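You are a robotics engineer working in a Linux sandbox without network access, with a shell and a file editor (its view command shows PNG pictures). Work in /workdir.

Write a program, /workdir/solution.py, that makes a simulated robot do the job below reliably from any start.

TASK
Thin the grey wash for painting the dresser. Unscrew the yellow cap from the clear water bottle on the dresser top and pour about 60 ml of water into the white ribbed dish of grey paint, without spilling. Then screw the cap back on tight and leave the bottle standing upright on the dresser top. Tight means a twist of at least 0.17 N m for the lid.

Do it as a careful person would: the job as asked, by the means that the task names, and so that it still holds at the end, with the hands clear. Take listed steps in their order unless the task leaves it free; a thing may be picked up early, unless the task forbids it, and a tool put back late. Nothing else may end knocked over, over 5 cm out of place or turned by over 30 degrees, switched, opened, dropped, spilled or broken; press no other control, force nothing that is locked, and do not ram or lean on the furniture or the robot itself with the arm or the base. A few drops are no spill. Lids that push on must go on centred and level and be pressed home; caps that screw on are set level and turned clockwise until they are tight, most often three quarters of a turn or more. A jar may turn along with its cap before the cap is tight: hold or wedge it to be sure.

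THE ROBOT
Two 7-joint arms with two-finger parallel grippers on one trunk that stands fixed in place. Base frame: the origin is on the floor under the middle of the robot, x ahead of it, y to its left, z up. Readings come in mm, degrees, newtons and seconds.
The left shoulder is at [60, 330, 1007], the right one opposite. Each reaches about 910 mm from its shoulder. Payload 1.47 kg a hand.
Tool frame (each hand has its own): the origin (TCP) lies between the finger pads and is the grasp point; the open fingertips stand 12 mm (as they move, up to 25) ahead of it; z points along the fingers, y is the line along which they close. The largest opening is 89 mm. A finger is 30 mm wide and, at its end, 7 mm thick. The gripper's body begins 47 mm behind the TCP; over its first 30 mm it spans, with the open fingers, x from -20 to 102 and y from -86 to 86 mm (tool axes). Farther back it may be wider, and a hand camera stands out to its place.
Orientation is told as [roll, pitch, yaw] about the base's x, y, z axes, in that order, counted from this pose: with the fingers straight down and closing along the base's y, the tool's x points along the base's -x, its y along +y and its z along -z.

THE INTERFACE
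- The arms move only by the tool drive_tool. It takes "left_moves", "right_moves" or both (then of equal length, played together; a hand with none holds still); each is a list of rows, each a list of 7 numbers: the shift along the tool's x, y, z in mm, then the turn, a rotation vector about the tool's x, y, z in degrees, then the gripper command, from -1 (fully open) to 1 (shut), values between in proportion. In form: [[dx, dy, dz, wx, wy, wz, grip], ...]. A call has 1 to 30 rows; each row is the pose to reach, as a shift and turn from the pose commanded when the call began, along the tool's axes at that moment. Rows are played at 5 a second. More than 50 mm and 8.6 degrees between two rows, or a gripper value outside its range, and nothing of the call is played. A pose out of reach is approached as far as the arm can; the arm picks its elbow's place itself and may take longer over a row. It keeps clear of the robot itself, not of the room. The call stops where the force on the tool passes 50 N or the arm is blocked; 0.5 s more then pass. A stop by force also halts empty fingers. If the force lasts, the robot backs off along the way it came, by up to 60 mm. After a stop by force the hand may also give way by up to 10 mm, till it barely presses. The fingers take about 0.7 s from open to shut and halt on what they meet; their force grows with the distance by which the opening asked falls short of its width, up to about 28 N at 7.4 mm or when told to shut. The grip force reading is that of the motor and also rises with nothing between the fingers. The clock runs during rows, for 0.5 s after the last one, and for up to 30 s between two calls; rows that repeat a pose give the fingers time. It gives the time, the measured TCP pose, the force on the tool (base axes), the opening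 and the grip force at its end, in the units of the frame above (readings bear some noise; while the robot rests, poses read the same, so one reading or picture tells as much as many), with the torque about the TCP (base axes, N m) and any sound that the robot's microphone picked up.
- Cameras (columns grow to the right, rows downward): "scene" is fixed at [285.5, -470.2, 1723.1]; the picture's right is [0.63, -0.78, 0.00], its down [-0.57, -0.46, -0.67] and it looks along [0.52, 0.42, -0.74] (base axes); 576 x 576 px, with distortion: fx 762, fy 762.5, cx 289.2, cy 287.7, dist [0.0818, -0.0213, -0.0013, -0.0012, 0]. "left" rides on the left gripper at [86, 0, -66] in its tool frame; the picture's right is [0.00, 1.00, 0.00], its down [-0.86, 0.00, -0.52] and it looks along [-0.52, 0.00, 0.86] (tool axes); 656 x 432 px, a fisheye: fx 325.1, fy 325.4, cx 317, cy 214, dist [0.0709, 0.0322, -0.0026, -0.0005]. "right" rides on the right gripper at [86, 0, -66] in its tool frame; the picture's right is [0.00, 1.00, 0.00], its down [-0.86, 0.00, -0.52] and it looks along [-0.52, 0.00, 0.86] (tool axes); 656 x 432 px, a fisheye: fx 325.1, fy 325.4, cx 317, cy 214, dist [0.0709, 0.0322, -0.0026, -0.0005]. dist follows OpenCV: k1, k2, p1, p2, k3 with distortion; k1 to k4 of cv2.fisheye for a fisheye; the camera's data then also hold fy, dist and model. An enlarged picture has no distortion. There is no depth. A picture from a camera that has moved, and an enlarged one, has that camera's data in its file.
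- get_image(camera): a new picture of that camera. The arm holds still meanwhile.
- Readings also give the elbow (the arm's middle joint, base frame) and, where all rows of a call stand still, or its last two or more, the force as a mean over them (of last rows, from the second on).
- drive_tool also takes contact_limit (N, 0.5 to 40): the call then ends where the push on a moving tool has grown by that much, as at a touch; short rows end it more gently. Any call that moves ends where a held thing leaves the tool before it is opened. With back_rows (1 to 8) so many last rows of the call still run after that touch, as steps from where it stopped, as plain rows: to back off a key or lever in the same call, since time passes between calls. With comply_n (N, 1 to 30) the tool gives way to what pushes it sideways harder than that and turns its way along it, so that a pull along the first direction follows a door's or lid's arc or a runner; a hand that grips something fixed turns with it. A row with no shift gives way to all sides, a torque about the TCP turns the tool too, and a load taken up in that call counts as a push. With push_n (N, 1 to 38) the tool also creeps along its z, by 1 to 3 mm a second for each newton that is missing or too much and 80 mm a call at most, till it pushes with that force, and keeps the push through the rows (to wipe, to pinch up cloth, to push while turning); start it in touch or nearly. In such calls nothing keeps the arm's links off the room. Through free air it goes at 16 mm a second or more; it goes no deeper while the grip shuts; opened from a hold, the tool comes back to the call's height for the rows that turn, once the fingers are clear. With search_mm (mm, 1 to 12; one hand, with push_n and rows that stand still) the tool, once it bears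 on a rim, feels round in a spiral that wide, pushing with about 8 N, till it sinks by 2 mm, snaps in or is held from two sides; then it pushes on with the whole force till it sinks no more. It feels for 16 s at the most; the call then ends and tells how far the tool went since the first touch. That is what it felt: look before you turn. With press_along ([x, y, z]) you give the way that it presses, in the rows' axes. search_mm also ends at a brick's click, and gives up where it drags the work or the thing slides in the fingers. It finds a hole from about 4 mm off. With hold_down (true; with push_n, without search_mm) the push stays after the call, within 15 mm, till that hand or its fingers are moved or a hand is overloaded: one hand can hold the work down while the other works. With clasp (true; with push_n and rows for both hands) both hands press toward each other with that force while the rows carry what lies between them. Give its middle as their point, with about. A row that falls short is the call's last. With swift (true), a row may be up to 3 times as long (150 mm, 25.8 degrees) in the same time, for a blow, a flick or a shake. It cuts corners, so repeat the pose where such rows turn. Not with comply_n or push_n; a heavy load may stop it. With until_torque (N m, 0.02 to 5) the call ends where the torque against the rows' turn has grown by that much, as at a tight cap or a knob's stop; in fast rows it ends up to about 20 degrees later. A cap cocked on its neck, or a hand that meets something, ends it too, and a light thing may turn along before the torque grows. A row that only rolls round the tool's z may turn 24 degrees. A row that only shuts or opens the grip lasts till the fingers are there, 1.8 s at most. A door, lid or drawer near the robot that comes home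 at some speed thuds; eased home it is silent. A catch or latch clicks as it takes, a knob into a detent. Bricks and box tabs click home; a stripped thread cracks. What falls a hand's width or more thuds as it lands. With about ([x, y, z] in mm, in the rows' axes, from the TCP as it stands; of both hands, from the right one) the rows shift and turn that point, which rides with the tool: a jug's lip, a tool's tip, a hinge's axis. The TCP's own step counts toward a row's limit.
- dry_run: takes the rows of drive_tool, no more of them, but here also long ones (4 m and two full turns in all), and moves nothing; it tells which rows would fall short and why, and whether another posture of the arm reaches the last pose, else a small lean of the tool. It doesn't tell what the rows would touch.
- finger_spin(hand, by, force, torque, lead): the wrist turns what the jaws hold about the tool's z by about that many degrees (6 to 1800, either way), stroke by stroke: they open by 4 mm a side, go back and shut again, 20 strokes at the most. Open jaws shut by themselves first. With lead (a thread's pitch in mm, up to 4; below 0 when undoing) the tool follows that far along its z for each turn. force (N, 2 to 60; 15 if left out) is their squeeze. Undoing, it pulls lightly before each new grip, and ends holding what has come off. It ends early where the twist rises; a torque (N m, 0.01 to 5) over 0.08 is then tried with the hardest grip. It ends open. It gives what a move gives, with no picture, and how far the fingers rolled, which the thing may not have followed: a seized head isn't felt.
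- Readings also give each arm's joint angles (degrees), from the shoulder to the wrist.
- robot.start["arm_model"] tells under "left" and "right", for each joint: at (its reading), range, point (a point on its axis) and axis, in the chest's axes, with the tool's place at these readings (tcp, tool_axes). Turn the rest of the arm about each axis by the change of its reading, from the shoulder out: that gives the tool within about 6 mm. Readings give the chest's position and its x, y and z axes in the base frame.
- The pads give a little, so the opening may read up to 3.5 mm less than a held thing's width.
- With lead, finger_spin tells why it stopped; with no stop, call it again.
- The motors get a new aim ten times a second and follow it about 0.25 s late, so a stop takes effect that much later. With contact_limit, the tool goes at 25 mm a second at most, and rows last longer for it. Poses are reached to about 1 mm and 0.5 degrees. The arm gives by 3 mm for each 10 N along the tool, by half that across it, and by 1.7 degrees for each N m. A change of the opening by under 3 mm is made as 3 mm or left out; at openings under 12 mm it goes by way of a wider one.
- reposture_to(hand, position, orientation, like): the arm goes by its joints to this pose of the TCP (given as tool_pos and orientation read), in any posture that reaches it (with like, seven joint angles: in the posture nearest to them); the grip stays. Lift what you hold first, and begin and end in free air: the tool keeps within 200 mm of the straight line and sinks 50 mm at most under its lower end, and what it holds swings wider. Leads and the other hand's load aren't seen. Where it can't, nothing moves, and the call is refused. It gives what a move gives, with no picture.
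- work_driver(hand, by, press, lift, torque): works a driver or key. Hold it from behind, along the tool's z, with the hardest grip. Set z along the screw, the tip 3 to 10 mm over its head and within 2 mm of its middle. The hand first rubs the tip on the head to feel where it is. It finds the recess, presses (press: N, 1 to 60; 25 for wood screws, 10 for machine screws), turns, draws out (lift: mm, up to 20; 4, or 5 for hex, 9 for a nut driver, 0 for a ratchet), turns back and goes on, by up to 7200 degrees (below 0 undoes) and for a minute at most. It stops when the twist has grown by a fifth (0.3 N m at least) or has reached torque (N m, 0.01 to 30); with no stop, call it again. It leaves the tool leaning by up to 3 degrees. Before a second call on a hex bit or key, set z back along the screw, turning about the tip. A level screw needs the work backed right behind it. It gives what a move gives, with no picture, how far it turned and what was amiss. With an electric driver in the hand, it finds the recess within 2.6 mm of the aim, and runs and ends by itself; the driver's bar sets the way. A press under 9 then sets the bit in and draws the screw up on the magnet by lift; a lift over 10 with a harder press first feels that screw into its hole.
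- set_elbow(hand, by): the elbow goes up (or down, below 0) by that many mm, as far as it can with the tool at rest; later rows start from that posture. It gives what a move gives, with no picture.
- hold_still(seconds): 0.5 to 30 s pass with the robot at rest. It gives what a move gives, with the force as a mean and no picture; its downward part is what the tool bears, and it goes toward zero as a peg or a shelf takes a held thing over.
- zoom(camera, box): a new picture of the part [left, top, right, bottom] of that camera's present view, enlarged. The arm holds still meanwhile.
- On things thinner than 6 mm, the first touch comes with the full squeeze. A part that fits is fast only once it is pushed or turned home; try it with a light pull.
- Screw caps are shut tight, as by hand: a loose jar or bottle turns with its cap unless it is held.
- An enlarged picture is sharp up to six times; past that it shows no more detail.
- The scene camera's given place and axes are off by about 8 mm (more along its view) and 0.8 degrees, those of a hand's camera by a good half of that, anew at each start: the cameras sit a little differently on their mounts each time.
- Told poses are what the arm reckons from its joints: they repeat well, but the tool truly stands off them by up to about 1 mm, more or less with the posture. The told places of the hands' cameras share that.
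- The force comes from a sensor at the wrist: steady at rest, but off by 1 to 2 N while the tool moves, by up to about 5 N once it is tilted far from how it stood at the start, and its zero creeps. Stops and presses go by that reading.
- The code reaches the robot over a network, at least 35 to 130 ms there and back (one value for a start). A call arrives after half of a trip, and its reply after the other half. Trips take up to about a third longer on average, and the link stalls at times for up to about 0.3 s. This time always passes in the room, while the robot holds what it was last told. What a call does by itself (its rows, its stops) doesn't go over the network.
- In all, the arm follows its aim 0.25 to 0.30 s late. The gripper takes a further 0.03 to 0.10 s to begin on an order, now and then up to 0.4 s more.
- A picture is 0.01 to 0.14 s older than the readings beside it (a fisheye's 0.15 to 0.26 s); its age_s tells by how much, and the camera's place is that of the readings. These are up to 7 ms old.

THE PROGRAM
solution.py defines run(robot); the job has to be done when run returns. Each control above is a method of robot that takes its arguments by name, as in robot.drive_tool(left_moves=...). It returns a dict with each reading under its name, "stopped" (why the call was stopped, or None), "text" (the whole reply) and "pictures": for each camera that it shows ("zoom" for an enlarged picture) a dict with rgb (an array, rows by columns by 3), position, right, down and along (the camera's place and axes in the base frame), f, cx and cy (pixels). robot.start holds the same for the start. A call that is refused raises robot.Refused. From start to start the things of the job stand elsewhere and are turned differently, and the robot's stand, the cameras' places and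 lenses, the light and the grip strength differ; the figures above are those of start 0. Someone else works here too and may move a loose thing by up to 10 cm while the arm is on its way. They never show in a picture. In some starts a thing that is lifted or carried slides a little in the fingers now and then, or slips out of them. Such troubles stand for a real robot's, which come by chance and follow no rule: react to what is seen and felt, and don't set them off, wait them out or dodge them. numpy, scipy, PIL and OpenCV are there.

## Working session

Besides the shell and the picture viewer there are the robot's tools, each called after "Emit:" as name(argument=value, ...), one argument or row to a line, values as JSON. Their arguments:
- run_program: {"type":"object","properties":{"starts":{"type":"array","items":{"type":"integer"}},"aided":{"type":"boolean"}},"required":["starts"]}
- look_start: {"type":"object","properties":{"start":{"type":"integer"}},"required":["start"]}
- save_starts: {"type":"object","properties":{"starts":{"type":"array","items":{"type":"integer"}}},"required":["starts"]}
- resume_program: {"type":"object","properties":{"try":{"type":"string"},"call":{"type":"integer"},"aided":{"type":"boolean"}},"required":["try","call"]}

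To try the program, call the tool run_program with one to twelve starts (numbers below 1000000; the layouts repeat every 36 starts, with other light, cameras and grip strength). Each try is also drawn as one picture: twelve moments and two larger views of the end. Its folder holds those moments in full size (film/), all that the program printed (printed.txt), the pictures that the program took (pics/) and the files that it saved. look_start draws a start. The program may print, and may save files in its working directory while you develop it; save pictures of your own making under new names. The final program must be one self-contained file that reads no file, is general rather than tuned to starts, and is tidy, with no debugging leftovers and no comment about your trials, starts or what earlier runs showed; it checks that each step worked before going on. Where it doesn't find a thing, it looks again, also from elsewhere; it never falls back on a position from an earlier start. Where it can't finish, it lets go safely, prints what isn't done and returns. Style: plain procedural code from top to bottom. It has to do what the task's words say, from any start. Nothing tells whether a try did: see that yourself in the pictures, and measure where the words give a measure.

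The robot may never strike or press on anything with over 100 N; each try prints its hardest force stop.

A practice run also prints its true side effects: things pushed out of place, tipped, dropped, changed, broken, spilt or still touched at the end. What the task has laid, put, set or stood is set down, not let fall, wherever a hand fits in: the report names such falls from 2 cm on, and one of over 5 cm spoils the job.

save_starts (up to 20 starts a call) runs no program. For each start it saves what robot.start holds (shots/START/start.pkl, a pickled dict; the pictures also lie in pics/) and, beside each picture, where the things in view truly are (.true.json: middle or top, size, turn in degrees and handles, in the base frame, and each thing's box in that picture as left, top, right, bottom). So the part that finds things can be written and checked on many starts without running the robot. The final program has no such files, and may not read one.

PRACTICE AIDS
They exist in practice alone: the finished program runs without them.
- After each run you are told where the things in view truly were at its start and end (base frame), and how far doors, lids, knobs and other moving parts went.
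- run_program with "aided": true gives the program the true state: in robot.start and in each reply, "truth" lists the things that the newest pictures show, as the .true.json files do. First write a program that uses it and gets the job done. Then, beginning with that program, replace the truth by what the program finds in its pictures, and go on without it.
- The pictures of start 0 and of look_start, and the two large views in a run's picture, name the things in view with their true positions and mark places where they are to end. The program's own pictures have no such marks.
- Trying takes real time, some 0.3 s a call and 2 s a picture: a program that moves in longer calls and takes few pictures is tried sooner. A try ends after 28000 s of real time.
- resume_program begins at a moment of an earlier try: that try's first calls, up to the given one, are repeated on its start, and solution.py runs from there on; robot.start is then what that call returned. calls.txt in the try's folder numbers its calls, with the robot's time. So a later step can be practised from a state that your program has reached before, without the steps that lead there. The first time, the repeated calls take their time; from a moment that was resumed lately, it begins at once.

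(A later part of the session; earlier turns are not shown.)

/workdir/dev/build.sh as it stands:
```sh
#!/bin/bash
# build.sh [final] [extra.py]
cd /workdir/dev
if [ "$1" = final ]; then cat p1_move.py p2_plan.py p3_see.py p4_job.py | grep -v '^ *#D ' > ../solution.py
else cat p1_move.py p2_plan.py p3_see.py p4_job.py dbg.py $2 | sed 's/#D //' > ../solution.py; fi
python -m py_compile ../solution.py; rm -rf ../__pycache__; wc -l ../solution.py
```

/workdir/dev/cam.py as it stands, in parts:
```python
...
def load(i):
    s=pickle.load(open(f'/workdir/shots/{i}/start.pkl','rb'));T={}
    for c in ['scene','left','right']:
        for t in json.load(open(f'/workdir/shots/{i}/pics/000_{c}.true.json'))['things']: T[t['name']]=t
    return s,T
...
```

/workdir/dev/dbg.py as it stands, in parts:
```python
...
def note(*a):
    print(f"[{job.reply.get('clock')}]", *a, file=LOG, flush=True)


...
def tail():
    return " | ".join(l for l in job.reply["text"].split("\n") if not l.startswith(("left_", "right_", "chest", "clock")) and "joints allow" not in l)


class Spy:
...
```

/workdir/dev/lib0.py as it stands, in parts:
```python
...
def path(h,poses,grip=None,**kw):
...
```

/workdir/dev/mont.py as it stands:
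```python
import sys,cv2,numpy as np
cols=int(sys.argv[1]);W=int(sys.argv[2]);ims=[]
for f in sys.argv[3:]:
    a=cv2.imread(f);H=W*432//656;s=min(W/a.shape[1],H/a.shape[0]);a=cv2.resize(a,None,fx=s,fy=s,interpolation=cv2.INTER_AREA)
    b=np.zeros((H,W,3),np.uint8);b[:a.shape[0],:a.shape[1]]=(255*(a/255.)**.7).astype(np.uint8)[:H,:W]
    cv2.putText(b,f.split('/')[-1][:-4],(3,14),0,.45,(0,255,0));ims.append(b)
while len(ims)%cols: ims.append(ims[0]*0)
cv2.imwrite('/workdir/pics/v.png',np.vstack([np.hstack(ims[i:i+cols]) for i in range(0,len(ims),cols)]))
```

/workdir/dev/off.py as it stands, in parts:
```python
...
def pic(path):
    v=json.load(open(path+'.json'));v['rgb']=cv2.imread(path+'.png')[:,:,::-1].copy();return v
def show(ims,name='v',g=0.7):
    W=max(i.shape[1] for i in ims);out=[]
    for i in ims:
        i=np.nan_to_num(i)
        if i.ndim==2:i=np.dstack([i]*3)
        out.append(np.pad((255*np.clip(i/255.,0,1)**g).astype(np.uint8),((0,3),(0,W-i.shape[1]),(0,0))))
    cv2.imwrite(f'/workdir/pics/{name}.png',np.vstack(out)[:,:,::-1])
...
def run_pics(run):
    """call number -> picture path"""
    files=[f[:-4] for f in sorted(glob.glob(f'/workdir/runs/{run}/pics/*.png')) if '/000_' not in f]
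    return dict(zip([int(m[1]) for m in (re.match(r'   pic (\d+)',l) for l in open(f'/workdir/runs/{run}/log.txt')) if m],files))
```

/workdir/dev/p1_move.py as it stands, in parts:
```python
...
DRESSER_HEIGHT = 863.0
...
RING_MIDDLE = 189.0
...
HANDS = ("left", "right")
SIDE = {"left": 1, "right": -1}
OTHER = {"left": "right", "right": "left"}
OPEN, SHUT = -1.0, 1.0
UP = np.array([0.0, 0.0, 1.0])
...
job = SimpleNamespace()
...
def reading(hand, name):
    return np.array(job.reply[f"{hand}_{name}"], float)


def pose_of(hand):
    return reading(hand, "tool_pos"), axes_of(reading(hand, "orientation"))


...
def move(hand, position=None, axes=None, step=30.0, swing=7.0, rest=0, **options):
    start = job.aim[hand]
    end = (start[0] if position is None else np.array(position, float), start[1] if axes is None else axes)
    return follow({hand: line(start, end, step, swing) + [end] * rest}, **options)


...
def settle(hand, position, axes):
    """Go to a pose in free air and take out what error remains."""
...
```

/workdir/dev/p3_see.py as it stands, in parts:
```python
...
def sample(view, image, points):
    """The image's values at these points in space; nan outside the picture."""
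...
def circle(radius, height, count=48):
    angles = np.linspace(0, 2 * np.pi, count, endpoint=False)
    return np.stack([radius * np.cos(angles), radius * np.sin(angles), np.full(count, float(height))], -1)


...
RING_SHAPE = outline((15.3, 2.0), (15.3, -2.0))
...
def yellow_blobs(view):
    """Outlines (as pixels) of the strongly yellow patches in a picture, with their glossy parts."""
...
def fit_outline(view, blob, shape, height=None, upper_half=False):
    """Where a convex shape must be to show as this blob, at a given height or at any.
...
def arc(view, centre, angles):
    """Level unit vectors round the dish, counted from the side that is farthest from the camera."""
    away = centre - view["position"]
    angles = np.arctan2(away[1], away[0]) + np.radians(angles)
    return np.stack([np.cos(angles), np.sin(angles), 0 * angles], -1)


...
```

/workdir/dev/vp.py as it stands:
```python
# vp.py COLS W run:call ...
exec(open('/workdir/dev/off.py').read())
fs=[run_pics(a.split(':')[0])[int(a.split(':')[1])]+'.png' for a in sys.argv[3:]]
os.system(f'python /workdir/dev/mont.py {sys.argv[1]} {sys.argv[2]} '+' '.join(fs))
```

```bash
cd /workdir/dev; grep -n -B3 -A0 -E "cap seen|cap slide|neck" ../runs/015_start5/log.txt | cut -c1-200 | head -60; cat d6.py
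```

```text
21-[55.9] yellow [(array([1.4, 0.2, 0. ]), 0.91)]
22-   pic 47 right water b [511.0, -188.0, 965.0] t0 lid [511.0, -188.0, 1063.0] t0 paint d [548.0, -13.0, 888.0] t0
23-[63.3] yellow [(array([  2.2, -14.9,   0. ]), 0.92)]
24:[63.3] neck [ 510.5 -187.5] half [-0.4  7.5  0. ] from tcp [ 1.8 -7.4]
--
26-[90.4] spun -900 8.5 p[ 510.9 -187.3 1074.1] o[ 0.3  0.  -7. ] F[0.0, 0.2, -0.1] T[-0.04, 0.01, 0.02] w31.2 q[  18   -1    0  101    0   80 -156] fingers rolled: -281.0 | strokes: 3 | stopped: it h
27-   pic 59 right water b [511.0, -188.0, 965.0] t0 lid [511.0, -188.0, 1113.0] t0 paint d [548.0, -13.0, 888.0] t0
28-[93.9] yellow [(array([ -6.9,  -0.6, -54.7]), 0.21), (array([-6.4, -1.1, -3.6]), 0.15)]
29:[93.9] cap seen [ 6.2 -1.8  7.5]
--
155-[190.7] yellow [(array([ 8.6, -7.3,  0. ]), 0.16), (array([-11. ,  -3.6,   0. ]), 1.5), (array([-31.6,  10.2,   0. ]), 3.23)]
156-   pic 163 right water b [512.0, -189.0, 965.0] t0 lid [511.0, -181.0, 1113.0] t0 paint d [548.0, -13.0, 888.0] t0
157-[198.1] yellow [(array([-5.1, -7.6,  0. ]), 0.15), (array([  0.5, -18.7,   0. ]), 4.44), (array([ 12.8, -12.9,   0. ]), 1.43), (array([32.8, -9.3,  0. ]), 3.67)]
158:[198.1] neck [ 512.2 -188.1] half [6.8 0.2 0. ] from tcp [ 1.8 -7.4]
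159-[198.1] yellow [(array([-5.6, -0.7, -4.8]), 0.19)]
160:[198.1] cap slide [-0.9  0.   1.2]
--
164-[214.4] yellow [(array([ 8.7, -7.3,  0. ]), 0.17), (array([-0.5,  7.8,  0. ]), 5.13), (array([-11.7,  -1.3,   0. ]), 1.71), (array([-32.3,   9.3,   0. ]), 3.12)]
165-   pic 178 right water b [512.0, -189.0, 965.0] t0 lid [511.0, -181.0, 1114.0] t0 paint d [548.0, -13.0, 888.0] t0
166-[221.9] yellow [(array([-5.3, -7.7,  0. ]), 0.15), (array([ 11.2, -12.7,   0. ]), 1.29), (array([32.2, -9.4,  0. ]), 3.62)]
167:[221.9] neck [ 512.1 -188.2] half [7.  0.2 0. ] from tcp [ 1.7 -7.5]
168-[221.9] yellow [(array([-4.8, -1.2, -6.2]), 0.17)]
169:[221.9] cap slide [-1.8 -0.   2.7]
--
173-[238.2] yellow [(array([ 8.5, -7.2,  0. ]), 0.15), (array([-11.6,  -2.9,   0. ]), 1.55), (array([-33.7,   9.2,   0. ]), 3.23)]
174-   pic 193 right water b [512.0, -189.0, 965.0] t0 lid [510.0, -182.0, 1114.0] t1 paint d [548.0, -13.0, 888.0] t0
175-[245.6] yellow [(array([-5.4, -7.6,  0. ]), 0.17), (array([ 11.2, -13.2,   0. ]), 1.36), (array([ 31.7, -10.2,   0. ]), 3.64)]
176:[245.6] neck [ 512.  -188.1] half [6.9 0.2 0. ] from tcp [ 1.5 -7.4]
177-[245.6] yellow [(array([-5.1, -1. , -5.6]), 0.19)]
178:[245.6] cap slide [-1.5 -0.   2.1]
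--
182-[261.8] yellow [(array([ 8.5, -7.2,  0. ]), 0.14), (array([0.3, 7.1, 0. ]), 5.0), (array([-11. ,  -3.1,   0. ]), 1.56), (array([-32.2,   9. ,   0. ]), 3.18)]
183-   pic 208 right water b [512.0, -189.0, 965.0] t0 lid [510.0, -182.0, 1113.0] t0 paint d [548.0, -13.0, 888.0] t0
184-[269.2] yellow [(array([-5.6, -7.5,  0. ]), 0.14), (array([ 10.5, -12.1,   0. ]), 1.34), (array([ 31. , -10.1,   0. ]), 3.62)]
185:[269.2] neck [ 511.9 -188. ] half [7.  0.2 0. ] from tcp [ 1.5 -7.3]
186-[269.2] yellow [(array([-5. , -0.6, -5.6]), 0.16)]
187:[269.2] cap slide [-1.5  0.   2.1]
exec(open('off.py').read())
ims=[]
for a in sys.argv[1:]:
    run,c=a.split(':');v=pic(run_pics(run)[int(c)]);B=yellow_blobs(v);b=max(B,key=lambda b:b.area)
    im=cv2.resize(v['rgb'],None,fx=2,fy=2)
    for q in B: cv2.polylines(im,[(q.pixels*2+.5).round().astype(np.int32)],True,(0,255,0),1)
    cx,cy=(b.middle*2).astype(int);im=np.pad(im,((200,200),(220,220),(0,0)))[cy+60:cy+320,cx+10:cx+430];ims.append(im)
while len(ims)%3: ims.append(ims[0]*0)
show([np.hstack(ims[i:i+3]) for i in range(0,len(ims),3)])
```

```bash
cd /workdir/dev; grep -E "touch|neck|spun|cap se|cap sl" ../runs/015_start[5138]/log.txt | grep -v STOP | cut -c12-200; python d6.py 015_start5:59 015_start5:163 015_start5:178 015_start5:193 015_start5:208 015_start5:161
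```

```text
_start1/log.txt:[75.4] neck [ 583.6 -128.2] half [-1.6 -1.8  0. ] from tcp [ 1.  -5.6]
_start1/log.txt:[99.3] spun -900 7.900000000000091 p[ 582.6 -127.6 1074.5] o[ 0.  -0.1 -2.6] F[-0.2, -0.3, -0.5] T[0.03, -0.03, 0.0] w30.8 q[  10   18   14   77   -4   86 -154] fingers roll
_start1/log.txt:[103.1] cap seen [-0.7 -1.   2.5]
_start1/log.txt:[203.6] neck [ 583.  -128.6] half [-2.2  1.1  0. ] from tcp [ 2.4 -4.6]
_start1/log.txt:[203.6] cap slide [-1.7 -0.   1.6]
_start1/log.txt:[209.5] touch True 1.7861582016516877 p[ 581.5 -128.6 1070. ] o[ 0.1 -0.1 -8.4] F[0.4, -0.2, 0.0] T[-0.03, -0.01, -0.01] w30.8 q[   7   17   17   79   -5   84 -147]
_start1/log.txt:[235.2] spun 720 0.6000000000001364 p[ 581.8 -128.8 1067.2] o[ -0.4  -0.3 127.9] F[0.2, -0.2, 0.1] T[0.01, 0.02, -0.01] w46.0 q[24 16 -4 80  2 84 72] fingers rolled: 261.0 |
_start3/log.txt:[84.5] neck [ 560.5 -200.3] half [-0.8  4.6  0. ] from tcp [0.1 1.2]
_start3/log.txt:[111.4] spun -900 7.900000000000091 p[ 559.7 -199.9 1074.7] o[  0.    0.1 -10.2] F[0.0, -0.3, -0.5] T[0.04, 0.01, -0.01] w30.8 q[  10    8    5   90   -1   82 -155] fingers 
_start3/log.txt:[114.9] cap seen [ 3.2 -1.8  6.1]
_start3/log.txt:[235.4] neck [ 561.6 -200.8] half [4.  0.1 0. ] from tcp [0.1 1.2]
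_start3/log.txt:[235.4] cap slide [-2.3  0.   3.8]
_start3/log.txt:[243.8] touch True 5.751130749543336 p[ 559.9 -199.5 1076.4] o[ -0.3  -0.2 -15.4] F[0.3, 0.0, 0.7] T[0.0, 0.07, 0.01] w30.8 q[  10    8    5   90   -1   82 -149]
_start3/log.txt:[290.3] spun 720 0.20000000000004547 p[ 561.5 -200.8 1067. ] o[  -0.1   -1.  -178.1] F[0.2, -0.2, -0.3] T[0.04, 0.04, -0.01] w47.9 q[13  9  2 90  0 82 13] fingers rolled: 55
_start5/log.txt:[63.3] neck [ 510.5 -187.5] half [-0.4  7.5  0. ] from tcp [ 1.8 -7.4]
_start5/log.txt:[90.4] spun -900 8.5 p[ 510.9 -187.3 1074.1] o[ 0.3  0.  -7. ] F[0.0, 0.2, -0.1] T[-0.04, 0.01, 0.02] w31.2 q[  18   -1    0  101    0   80 -156] fingers rolled: -281.0 | st
_start5/log.txt:[93.9] cap seen [ 6.2 -1.8  7.5]
_start5/log.txt:[198.1] neck [ 512.2 -188.1] half [6.8 0.2 0. ] from tcp [ 1.8 -7.4]
_start5/log.txt:[198.1] cap slide [-0.9  0.   1.2]
_start5/log.txt:[205.9] touch True 8.553635511313587 p[ 511.3 -188.  1075.4] o[  0.2   0.2 -12. ] F[0.2, 0.0, 1.2] T[0.01, 0.03, 0.02] w31.2 q[  17   -1    0  100    0   81 -151]
_start5/log.txt:[221.9] neck [ 512.1 -188.2] half [7.  0.2 0. ] from tcp [ 1.7 -7.5]
_start5/log.txt:[221.9] cap slide [-1.8 -0.   2.7]
_start5/log.txt:[229.7] touch True 7.0187700438495995 p[ 510.6 -187.  1075.3] o[  0.   -0.1 -11.8] F[0.2, -0.1, 0.8] T[0.01, 0.03, 0.02] w31.2 q[  15   -1    3  101    0   81 -151]
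_start5/log.txt:[245.6] neck [ 512.  -188.1] half [6.9 0.2 0. ] from tcp [ 1.5 -7.4]
_start5/log.txt:[245.6] cap slide [-1.5 -0.   2.1]
_start5/log.txt:[253.3] touch True 7.882063174337418 p[ 510.8 -187.2 1075.6] o[ -0.3  -0.3 -11.6] F[0.2, -0.2, 1.2] T[0.01, 0.03, 0.01] w31.2 q[  13   -1    5  101    0   81 -151]
_start5/log.txt:[269.2] neck [ 511.9 -188. ] half [7.  0.2 0. ] from tcp [ 1.5 -7.3]
_start5/log.txt:[269.2] cap slide [-1.5  0.   2.1]
_start5/log.txt:[277.0] touch True 7.797511043953136 p[ 511.  -187.9 1075.5] o[  0.1   0.1 -11.9] F[0.3, -0.1, 1.4] T[0.02, 0.03, 0.02] w31.2 q[  12   -1    6  100    0   81 -151]
_start8/log.txt:[37.9] neck [578.9 195.6] half [-2.7  1.6  0. ] from tcp [-0.8  0.1]
_start8/log.txt:[65.0] spun -900 8.200000000000045 p[ 579.   194.8 1074.8] o[ -0.1  -0.3 -39.3] F[0.1, 0.0, 0.2] T[0.0, 0.02, -0.01] w31.2 q[ 21  12  -8  85   2  83 154] fingers rolled: -28
_start8/log.txt:[68.4] cap seen [ 4.9 -2.1 -5.3]
_start8/log.txt:[172.1] neck [576.4 197.9] half [0.1 2.  0. ] from tcp [-0.4  0.6]
_start8/log.txt:[172.1] cap slide [-0.5  0.   0.3]
_start8/log.txt:[179.7] touch True 2.2000000000000455 p[ 576.7  197.9 1068.8] o[ -0.1  -0.2 -44.5] F[0.2, 0.6, 0.3] T[-0.04, 0.01, 0.0] w31.2 q[ 22  11  -9  87   2  82 149]
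_start8/log.txt:[197.6] spun 720 -0.7999999999999545 p[ 576.8  197.3 1065.8] o[ 0.2  0.1 92.9] F[0.2, 0.4, -0.5] T[-0.06, 0.02, -0.01] w47.2 q[  7  11   9  87  -2  82 -72] fingers rolled: 2Traceback (most recent call last):
  File "/workdir/dev/d6.py", line 4, in <module>
    run,c=a.split(':');v=pic(run_pics(run)[int(c)]);B=yellow_blobs(v);b=max(B,key=lambda b:b.area)
                             ~~~~~~~~~~~~~^^^^^^^^
KeyError: 161
```

View /workdir/pics/v.png

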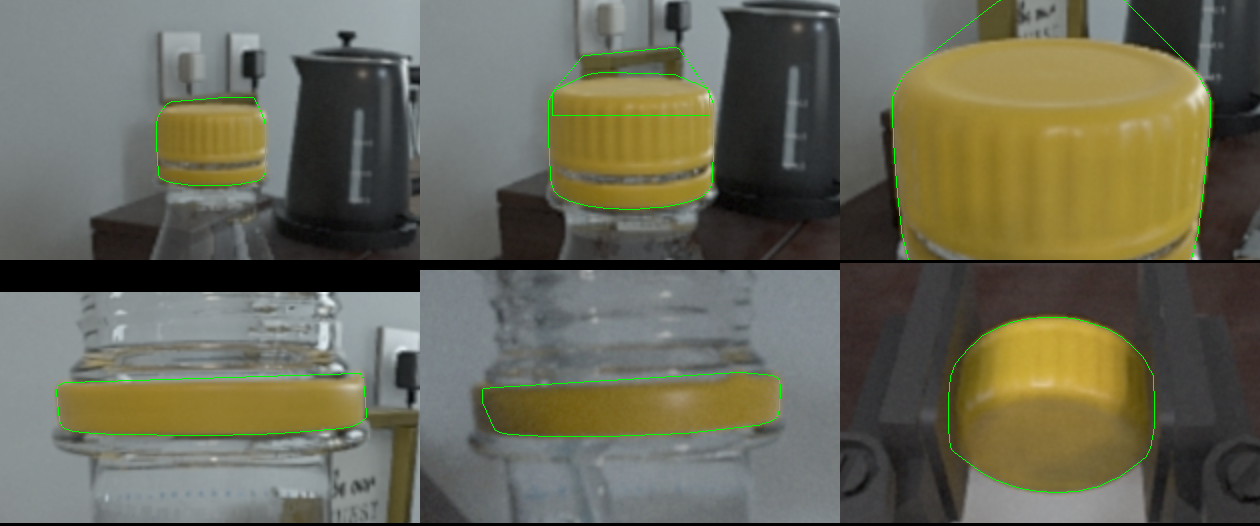

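```bash
cd /workdir/dev; python vp.py 3 600 015_start5:59 015_start5:163 015_start5:178 015_start5:47 015_start5:$(grep -E "^   pic" ../runs/015_start5/log.txt | awk '$2<163{a=$2}END{print a}') 015_start5:$(grep -E "^   pic.* left" ../runs/015_start5/log.txt | awk '{a=$2}END{print a}')
```

```text
(no output)
```

View /workdir/pics/v.png

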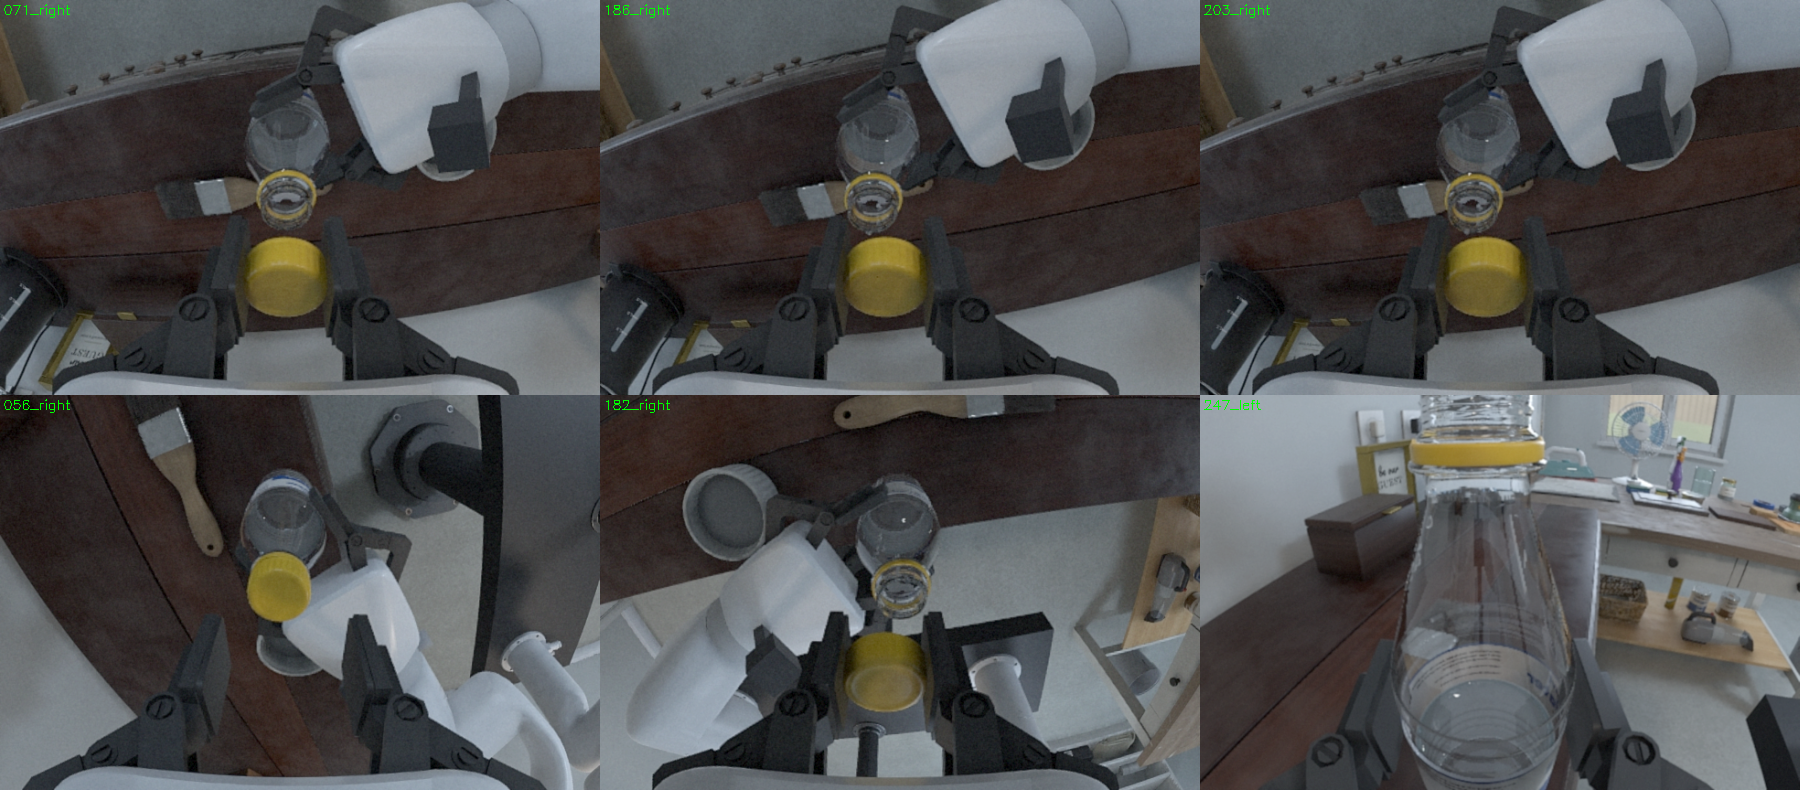

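```bash
cd /workdir/dev; sed -n 160,172p ../runs/015_start5/calls.txt | cut -c1-150
cat > x1.py <<'EOF'


def boot(robot, holder, bottle, tight):
    job.robot, job.reply, job.top = Spy(robot), robot.start, DRESSER_HEIGHT
    job.capped, job.slid, job.tilt = False, 0.0, 0.0
    job.reply = robot.hold_still(seconds=0.5)
    job.aim = {hand: pose_of(hand) for hand in HANDS}
    job.grip = {hand: SHUT for hand in HANDS}
    job.shoulder = {hand: np.array([60, SIDE[hand] * 330, 1007.]) for hand in HANDS}
    job.holder, job.capper, job.bottle, job.tight_height = holder, OTHER[holder], np.array(bottle), tight


def lid():
    t = {x["name"]: x for x in job.robot.get_image(camera=job.capper).get("truth") or []}
    return [(t[n]["centre"], t[n]["tilt"]) for n in ("lid", "water bottle") if n in t]


def run(robot):
    boot(robot, "left", [510.4, -180.7], 1065.6)
    hand = job.capper
    axes = job.aim[hand][1]
    neck = np.array([512.1, -188.2])
    for off in ((0, 0), (1, -0.5), (-1, 0), (2.5, -0.5), (0.5, 2), (0.5, -3), (-2.5, 1.5), (4, 0)):
        tight = np.append(neck + off, job.tight_height)
        settle(hand, tight + 20 * UP, axes)
        touched = move(hand, tight - 6 * UP, step=2, contact_limit=3.0)
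        note("OFF", off, "touch", job.aim[hand][0] - np.append(neck, job.tight_height), reading(hand, "force"), lid())
        move(hand, rest=1, push_n=8.0, search_mm=4.0)
        note("   searched", job.aim[hand][0] - np.append(neck, job.tight_height), reading(hand, "force"), reading(hand, "width"), tail(), lid())
        move(hand, job.aim[hand][0] + 18 * UP, step=5)
EOF
./build.sh dbg x1.py
```

```text
160 194.0 s drive_tool
161 197.0 s drive_tool
162 198.1 s hold_still
163 198.2 s get_image
164 199.3 s drive_tool
165 200.3 s hold_still
166 201.2 s drive_tool
167 202.2 s hold_still
168 203.0 s drive_tool
169 205.9 s drive_tool
170 207.1 s drive_tool
171 210.3 s drive_tool
172 213.3 s drive_tool
1372 ../solution.py
```

Emit:
resume_program(
  try="015_start5",
  call=163,
  aided=true,
)

```text
start 5: the program ran to its end; ended at 366 s after 74 calls; force stops 0; side effects: water is still touched; water/cap is still touched; picture: runs/016_start5/film.png
truly, at the start (base frame, mm): water bottle middle [689.0, -61.0, 964.0], turned -55.0 degrees; paint dish middle [548.0, -13.0, 888.0], turned 14.0 degrees; lid middle [689.0, -61.0, 1063.0], turned -55.0 degrees
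truly, at the end (base frame, mm): water bottle middle [511.0, -189.0, 965.0], turned -66.0 degrees; paint dish middle [548.0, -13.0, 888.0], turned 14.0 degrees; lid middle [512.0, -188.0, 1084.0], turned -150.0 degrees; paint brush middle [610.0, -260.0, 871.0], turned -90.0 degrees; long drawer middle [642.0, -50.0, 692.0], slid to 0.0 (shut 0.0, open 300.0); keepsake box lid middle [814.0, -462.0, 945.0], turned to -0.0 degrees (shut 0.0, open 100.0); keepsake box middle [815.0, -462.0, 900.0], turned -90.0 degrees
truly, parts that move: long drawer slides from 0 (shut) to 300 (open) mm: 0 at the start, 0 to 0 on the way, 0 at the end; keepsake box lid turns from 0 (shut) to 100 (open) degrees: -0 at the start, -0 to -0 on the way, -0 at the end
```

```bash
cd /workdir/dev; grep -v "^   pic" ../runs/016_start5/log.txt | cut -c1-420
```

```text
[201.3]   STOP 3 drive_tool stopped in row 11 (right hand): the force on the tool changed by as much as was asked; the commanded pose now 
[204.1] OFF (0, 0) touch [0.2 0.  3.3] [ 0.3 -0.1  0.9] [([512.0, -189.0, 1066.0], 0), ([512.0, -189.0, 965.0], 0)]
[221.5]    searched [ 0.3 -0.4  3.3] [-1.8  0.2  8.1] 31.2 the right tool went since the first touch: [-0.2, -0.5, 0.0] [([512.0, -189.0, 1066.0], 0), ([512.0, -189.0, 965.0], 0)]
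[227.6]   STOP 13 drive_tool stopped in row 11 (right hand): the force on the tool changed by as much as was asked; the commanded pose now 
[230.3] OFF (1, -0.5) touch [ 0.3 -0.1  3.3] [-0.1  0.1  0.8] [([513.0, -189.0, 1066.0], 0), ([512.0, -189.0, 965.0], 0)]
[247.7]    searched [ 0.2 -0.3  3.2] [-1.3 -0.6  8.1] 31.2 the right tool went since the first touch: [-0.3, -0.3, 0.0] [([512.0, -189.0, 1066.0], 0), ([512.0, -189.0, 965.0], 0)]
[252.9]   STOP 22 drive_tool stopped in row 11 (right hand): the force on the tool changed by as much as was asked; the commanded pose now 
[255.6] OFF (-1, 0) touch [-0.6 -0.6  3.2] [ 1.2 -0.2  1.1] [([512.0, -189.0, 1066.0], 0), ([512.0, -189.0, 965.0], 0)]
[272.9]    searched [-1.  -0.9  3.1] [1.2 0.  8. ] 31.2 the right tool went since the first touch: [-0.2, -0.4, -0.1] [([511.0, -189.0, 1066.0], 0), ([511.0, -189.0, 965.0], 0)]
[279.0]   STOP 32 drive_tool stopped in row 8 (right hand): the force on the tool changed by as much as was asked; the commanded pose now l
[281.1] OFF (2.5, -0.5) touch [ 2.9 -0.7  9.8] [0.6 0.  1. ] [([515.0, -189.0, 1073.0], 0), ([512.0, -189.0, 965.0], 0)]
[281.1]   STOP 34 drive_tool stopped in row 2 (right hand): it sank and bears again, or is held from two sides; the commanded pose is now t
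[288.2]    searched [1.8 2.1 3.4] [ 0.  -0.4  1.4] 31.2 the right tool went since the first touch: [-1.0, 2.4, -6.5] | stopped in row 2 (right hand): it sank and bears again, or is held from two sides; the commanded pose is now the measured one [([514.0, -186.0, 1066.0], 1), ([514.0, -187.0, 965.0], 0)]
[294.3]   STOP 42 drive_tool stopped in row 8 (right hand): the force on the tool changed by as much as was asked; the commanded pose now l
[296.5] OFF (0.5, 2) touch [0.5 1.6 9.1] [0.2 0.  0.6] [([513.0, -187.0, 1072.0], 0), ([514.0, -187.0, 965.0], 0)]
[314.2]    searched [0.7 1.3 3.1] [1.6 1.1 9. ] 31.2 the right tool went since the first touch: [0.0, -0.6, -0.1] [([513.0, -187.0, 1066.0], 0), ([513.0, -187.0, 965.0], 0)]
[320.2]   STOP 52 drive_tool stopped in row 3 (right hand): the force on the tool changed by as much as was asked; the commanded pose now l
[321.5] OFF (0.5, -3) touch [ 0.8 -3.9 19.2] [ 1.   1.3 -0.1] [([513.0, -192.0, 1082.0], 1), ([513.0, -189.0, 965.0], 1)]
[321.5]   STOP 54 drive_tool stopped in row 2 (right hand): it sank and bears again, or is held from two sides; the commanded pose is now t
[332.0]    searched [2.5 0.6 3.2] [-0.3 -0.1  1.3] 31.2 the right tool went since the first touch: [1.4, 4.0, -8.5] | stopped in row 2 (right hand): it sank and bears again, or is held from two sides; the commanded pose is now the measured one [([514.0, -188.0, 1066.0], 0), ([514.0, -188.0, 965.0], 0)]
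[338.0]   STOP 62 drive_tool stopped in row 7 (right hand): the force on the tool changed by as much as was asked; the commanded pose now l
[340.0] OFF (-2.5, 1.5) touch [-1.6  1.6  9.9] [0.6 0.  1.6] [([510.0, -187.0, 1073.0], 1), ([514.0, -188.0, 965.0], 0)]
[340.0]   STOP 64 drive_tool stopped in row 2 (right hand): it sank and bears again, or is held from two sides; the commanded pose is now t
[348.2]    searched [-0.5 -1.1  3.1] [0.6 0.4 1.5] 31.2 the right tool went since the first touch: [0.6, -3.1, -6.5] | stopped in row 2 (right hand): it sank and bears again, or is held from two sides; the commanded pose is now the measured one [([512.0, -190.0, 1066.0], 0), ([511.0, -190.0, 965.0], 0)]
[351.5]   STOP 69 drive_tool stopped in row 8 (right hand): the force on the tool changed by as much as was asked; the commanded pose now l
[353.7] OFF (4, 0) touch [4.5 0.2 9.8] [ 0.6 -0.3  1.3] [([517.0, -189.0, 1073.0], 0), ([511.0, -189.0, 965.0], 0)]
[353.7]   STOP 71 drive_tool stopped in row 2 (right hand): it sank and bears again, or is held from two sides; the commanded pose is now t
[364.4]    searched [-0.3  0.5  3. ] [ 0.3 -0.6  1.4] 31.2 the right tool went since the first touch: [-5.1, -0.1, -6.6] | stopped in row 2 (right hand): it sank and bears again, or is held from two sides; the commanded pose is now the measured one [([512.0, -188.0, 1066.0], 0), ([512.0, -189.0, 965.0], 0)]
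```

```bash
cd /workdir/dev; for r in ../runs/01[345]_*; do echo $r; grep -E "\] T 56.0|POURED|carried" $r/log.txt | cut -c1-100; done; python - <<'EOF'
import json
t=json.load(open('/workdir/shots/0/pics/000_scene.true.json')) if __import__('os').path.exists('/workdir/shots/0/pics/000_scene.true.json') else None
print(json.dumps(t)[:1500])
EOF
```

```text
../runs/013_start23
../runs/013_start28
../runs/014_start0
[91.8] T 56.0 31.1 0.09 0.03 [ 833.2 -138.7  911.5] -3.35
[131.6] T 56.0 20.75 0.11 0.04 [ 833.4 -139.   911.3] -3.0
[131.6] POURED 61.1
../runs/014_start2
[98.8] T 56.0 31.59 0.06 0.04 [893.8 171.3 908.8] -2.8
[134.5] T 56.0 20.68 0.08 0.06 [894.1 171.3 908.8] -2.22
[134.5] POURED 64.3
../runs/014_start28
[75.8] T 56.0 30.14 0.18 0.05 [778.5  44.2 914.5] -2.52
[110.4] T 56.0 19.98 0.19 0.05 [778.5  44.4 914.7] -2.02
[110.4] POURED 60.0
../runs/014_start34
[75.4] T 56.0 29.86 0.19 0.05 [758.1  19.5 906.8] -2.92
[110.4] T 56.0 18.62 0.18 0.04 [758.2  19.5 906.9] -2.36
[110.4] POURED 66.3
../runs/014_start4
../runs/014_start5
../runs/015_start1
[36.7]   carried False 2.97 True 60.7
[119.3]   carried False 3.13 True 60.7
[128.0] T 56.0 29.99 0.24 0.10 [644.6  22.6 918.2] -3.07
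[163.4] T 56.0 20.6 0.23 0.10 [644.4  22.9 918.1] -2.36
[163.4] POURED 55.4
[174.6]   carried False 2.48 True 60.7
../runs/015_start3
[28.2]   carried True 3.62 False 60.0
[52.4]   carried False 3.8 True 59.7
[124.5]   carried False 3.86 True 59.3
[133.0] T 56.0 30.57 0.15 0.12 [ 698.9 -224.4  909.5] -3.63
[170.2] T 56.0 21.77 0.17 0.13 [ 699.1 -224.4  909.4] -3.31
[170.2] POURED 51.9
[191.6] T 56.0 20.4 0.18 0.15 [ 699.1 -224.2  909.1] -3.43
[191.6] POURED 60.0
[203.5]   carried False 3.23 True 58.9
../runs/015_start4
[73.5]   carried False 2.96 True 59.2
[81.6] T 56.0 32.26 0.22 0.15 [580.  -16.5 910.1] -2.81
[116.0] T 56.0 21.96 0.16 0.19 [579.9 -16.4 910.1] -2.26
[116.0] POURED 60.8
[127.8]   carried False 2.19 True 58.8
../runs/015_start5
[32.2]   carried False 2.78 True 60.8
[111.8]   carried False 2.8 True 60.8
[120.2] T 56.0 30.77 0.18 0.09 [547.8  -4.9 913.2] -2.36
[157.0] T 56.0 20.7 0.18 0.11 [547.8  -4.7 913.3] -2.01
[157.0] POURED 59.4
[170.5]   carried False 2.19 True 60.8
../runs/015_start6
[25.7]   carried True 3.54 True 33.9
[62.9]   carried False 3.48 True 58.8
[147.6]   carried False 3.37 True 59.1
[155.8] T 56.0 30.55 0.17 0.08 [537.2 153.4 923. ] -3.44
[191.6] T 56.0 19.77 0.16 0.11 [537.2 153.2 922.9] -3.13
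[191.6] POURED 63.6
[205.7]   carried False 3.03 True 59.1
../runs/015_start7
[26.0]   carried False -1.24 False 58.8
[55.0]   carried False 3.54 True 58.8
[122.6]   carried False 3.51 True 58.8
[130.6] T 56.0 31.36 0.25 0.16 [719.8  21.6 911.5] -3.31
[165.6] T 56.0 22.64 0.24 0.17 [719.6  21.3 911.6] -2.95
[165.6] POURED 51.5
[184.8] T 56.0 22.03 0.21 0.20 [719.7  21.4 911.7] -2.97
[184.8] POURED 55.1
[193.7]   carried False 2.87 True 58.8
../runs/015_start8
[83.2]   carried False 3.61 True 58.8
[91.5] T 56.0 30.56 0.30 0.22 [770.7 -39.  915.6] -3.7
[126.5] T 56.0 20.71 0.27 0.22 [770.6 -39.  915.4] -3.21
[126.5] POURED 58.1
[142.1]   carried False 2.98 True 58.8
../runs/015_start9
[35.6]   carried False 4.22 True 60.1
[113.3]   carried False 4.32 True 59.8
[122.0] T 56.0 30.22 0.30 0.22 [ 740.9 -229.   920.7] -3.64
[158.9] T 56.0 21.16 0.27 0.24 [ 740.4 -229.1  920.8] -3.34
[158.9] POURED 53.4
[173.9]   carried False 3.26 True 59.8
{"time_s": 0.0, "things": [{"name": "water bottle", "centre": [652.0, -143.0, 964.0], "size": [64.0, 64.0, 203.0], "yaw": -75.0, "tilt": 0, "foot_top_z": [863.0, 1066.0], "box": [234, 381, 291, 494]}, {"name": "paint dish", "centre": [829.0, -141.0, 888.0], "size": [100.0, 98.0, 50.0], "yaw": -178.0, "tilt": 0, "foot_top_z": [863.0, 913.0], "box": [312, 329, 388, 410]}, {"name": "lid", "centre": [652.0, -143.0, 1063.0], "size": [32.0, 32.0, 13.0], "yaw": -75.0, "tilt": 0, "foot_top_z": [1056.0, 1069.0], "box": [246, 361, 276, 392]}]}
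```

```bash
cd /workdir/dev; grep -E "^   pic|POURED|cap seen" ../runs/015_start8/log.txt | awk '{print $2,$3}' | tr '\n' ' '; echo; grep -E "^   pic|POURED|cap seen" ../runs/015_start9/log.txt | awk '{print $2,$3}' | tr '\n' ' '
```

```text
2 left 3 right 4 scene 7 right 10 right 12 right 14 right 20 left 25 left 29 left 41 left cap seen 43 left 44 scene 45 right 50 right 51 left 52 scene 54 right 57 right 59 right 61 right 63 right 65 right 67 right 69 right 71 right 73 right 75 right 77 right 79 right 81 right 83 right 85 right 87 right 89 right 91 right 93 right 95 right 97 right 99 right 101 right 103 right 105 right 107 right 110 right 113 right POURED 58.1 115 right 126 right 136 left 140 left 
2 left 3 right 4 scene 7 right 10 right 12 right 14 right 20 left 21 scene 32 right 44 left 48 left 57 left cap seen 59 left 60 scene 61 right 66 right 67 left 68 scene 70 right 73 right 75 right 77 right 79 right 81 right 83 right 85 right 87 right 89 right 91 right 93 right 95 right 97 right 99 right 101 right 103 right 105 right 107 right 109 right 111 right 113 right 115 right 117 right 119 right 121 right 124 right 127 right POURED 53.4 129 right 140 right 151 left 155 left 
```

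```bash
cd /workdir/dev; python vp.py 3 620 015_start8:45 015_start8:115 015_start8:126 015_start9:61 015_start9:129 015_start9:140
```

```text
(no output)
```

View /workdir/pics/v.png

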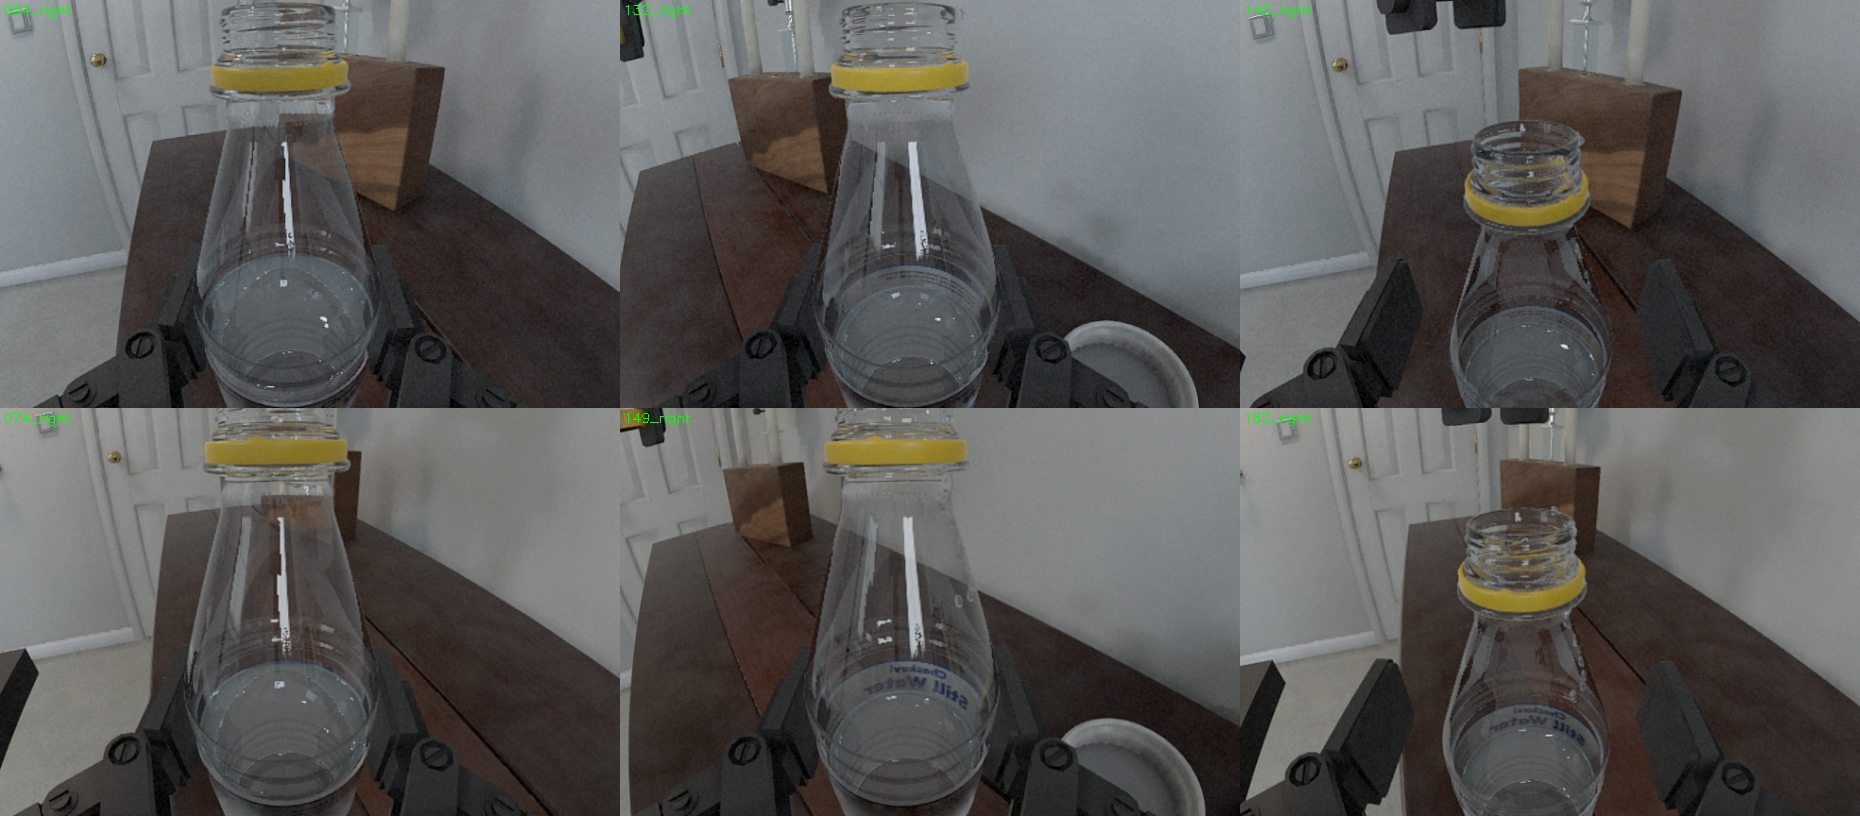

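```bash
cd /workdir/dev; cat > d8.py <<'EOF'
exec(open('off.py').read())
ims=[]
for a in sys.argv[1:]:
    run,c=a.split(':');v=pic(run_pics(run)[int(c)])
    fits=[fit_outline(v,b,RING_SHAPE) for b in yellow_blobs(v) if not b.cut and b.area>400]
    ring=min(fits,key=lambda f:f[1])[0]
    H=np.arange(125,40,-0.2)
    pts=ring+31.0*arc(v,ring,np.arange(-60,60.1,0.6))+(H[:,None,None]-RING_MIDDLE)*UP
    s=np.nan_to_num(sample(v,v['rgb'],pts));s=np.clip((s-40)*2.4,0,255)
    for h in range(50,125,10):
        y=int((125-h)/0.2);s[y,:12]=[255,0,0];cv2.putText(s,str(h),(14,y+4),0,0.4,(255,255,0))
    ims.append(s)
show([np.hstack(ims)],g=1)
EOF
python d8.py 015_start8:45 015_start8:115 015_start9:61 015_start9:129 015_start1:$(grep -E "^   pic|cap seen" ../runs/015_start1/log.txt | awk '/cap seen/{f=1} f&&$3=="left"{print $2;exit}') 015_start1:$(grep -E "^   pic|POURED" ../runs/015_start1/log.txt | awk '/POURED/{f=1} f&&$3=="left"{print $2;exit}') 015_start5:$(grep -E "^   pic|cap seen" ../runs/015_start5/log.txt | awk '/cap seen/{f=1} f&&$3=="left"{print $2;exit}') 015_start5:$(grep -E "^   pic|POURED" ../runs/015_start5/log.txt | awk '/POURED/{f=1} f&&$3=="left"{print $2;exit}')
```

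```text
(no output)
```

View /workdir/pics/v.png

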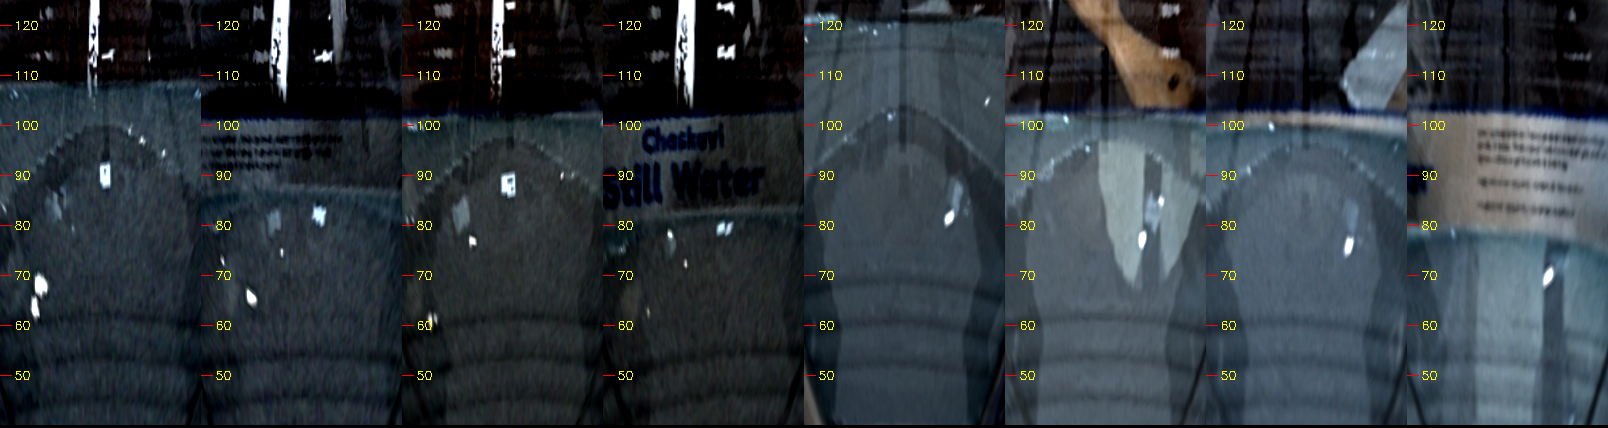

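```bash
cd /workdir/dev; cat > d9.py <<'EOF'
exec(open('off.py').read())
ims=[]
for a,h in (("015_start8:45",108.3),("015_start9:61",101.7),("015_start8:115",87.5)):
    run,c=a.split(':');v=pic(run_pics(run)[int(c)])
    fits=[fit_outline(v,b,RING_SHAPE) for b in yellow_blobs(v) if not b.cut and b.area>400]
    ring=min(fits,key=lambda f:f[1])[0]
    g=np.arange(-38,38,0.15);f=arc(v,ring,np.array([0.,-90]))
    pts=ring+(h-RING_MIDDLE)*UP-g[:,None,None]*f[0]+g[None,:,None]*f[1]
    s=np.nan_to_num(sample(v,v['rgb'],pts));s=np.clip((s-35)*2.6,0,255).astype(np.uint8).copy()
    c0=int(38/0.15)
    for r,col in ((29,(255,0,0)),(32,(0,255,0))):
        for an in range(0,360,10): cv2.circle(s,(int(c0+r/.15*np.cos(np.radians(an))),int(c0+r/.15*np.sin(np.radians(an)))),1,col,-1)
    ims.append(s)
show([np.hstack(ims)],g=1)
EOF
python d9.py
```

```text
(no output)
```

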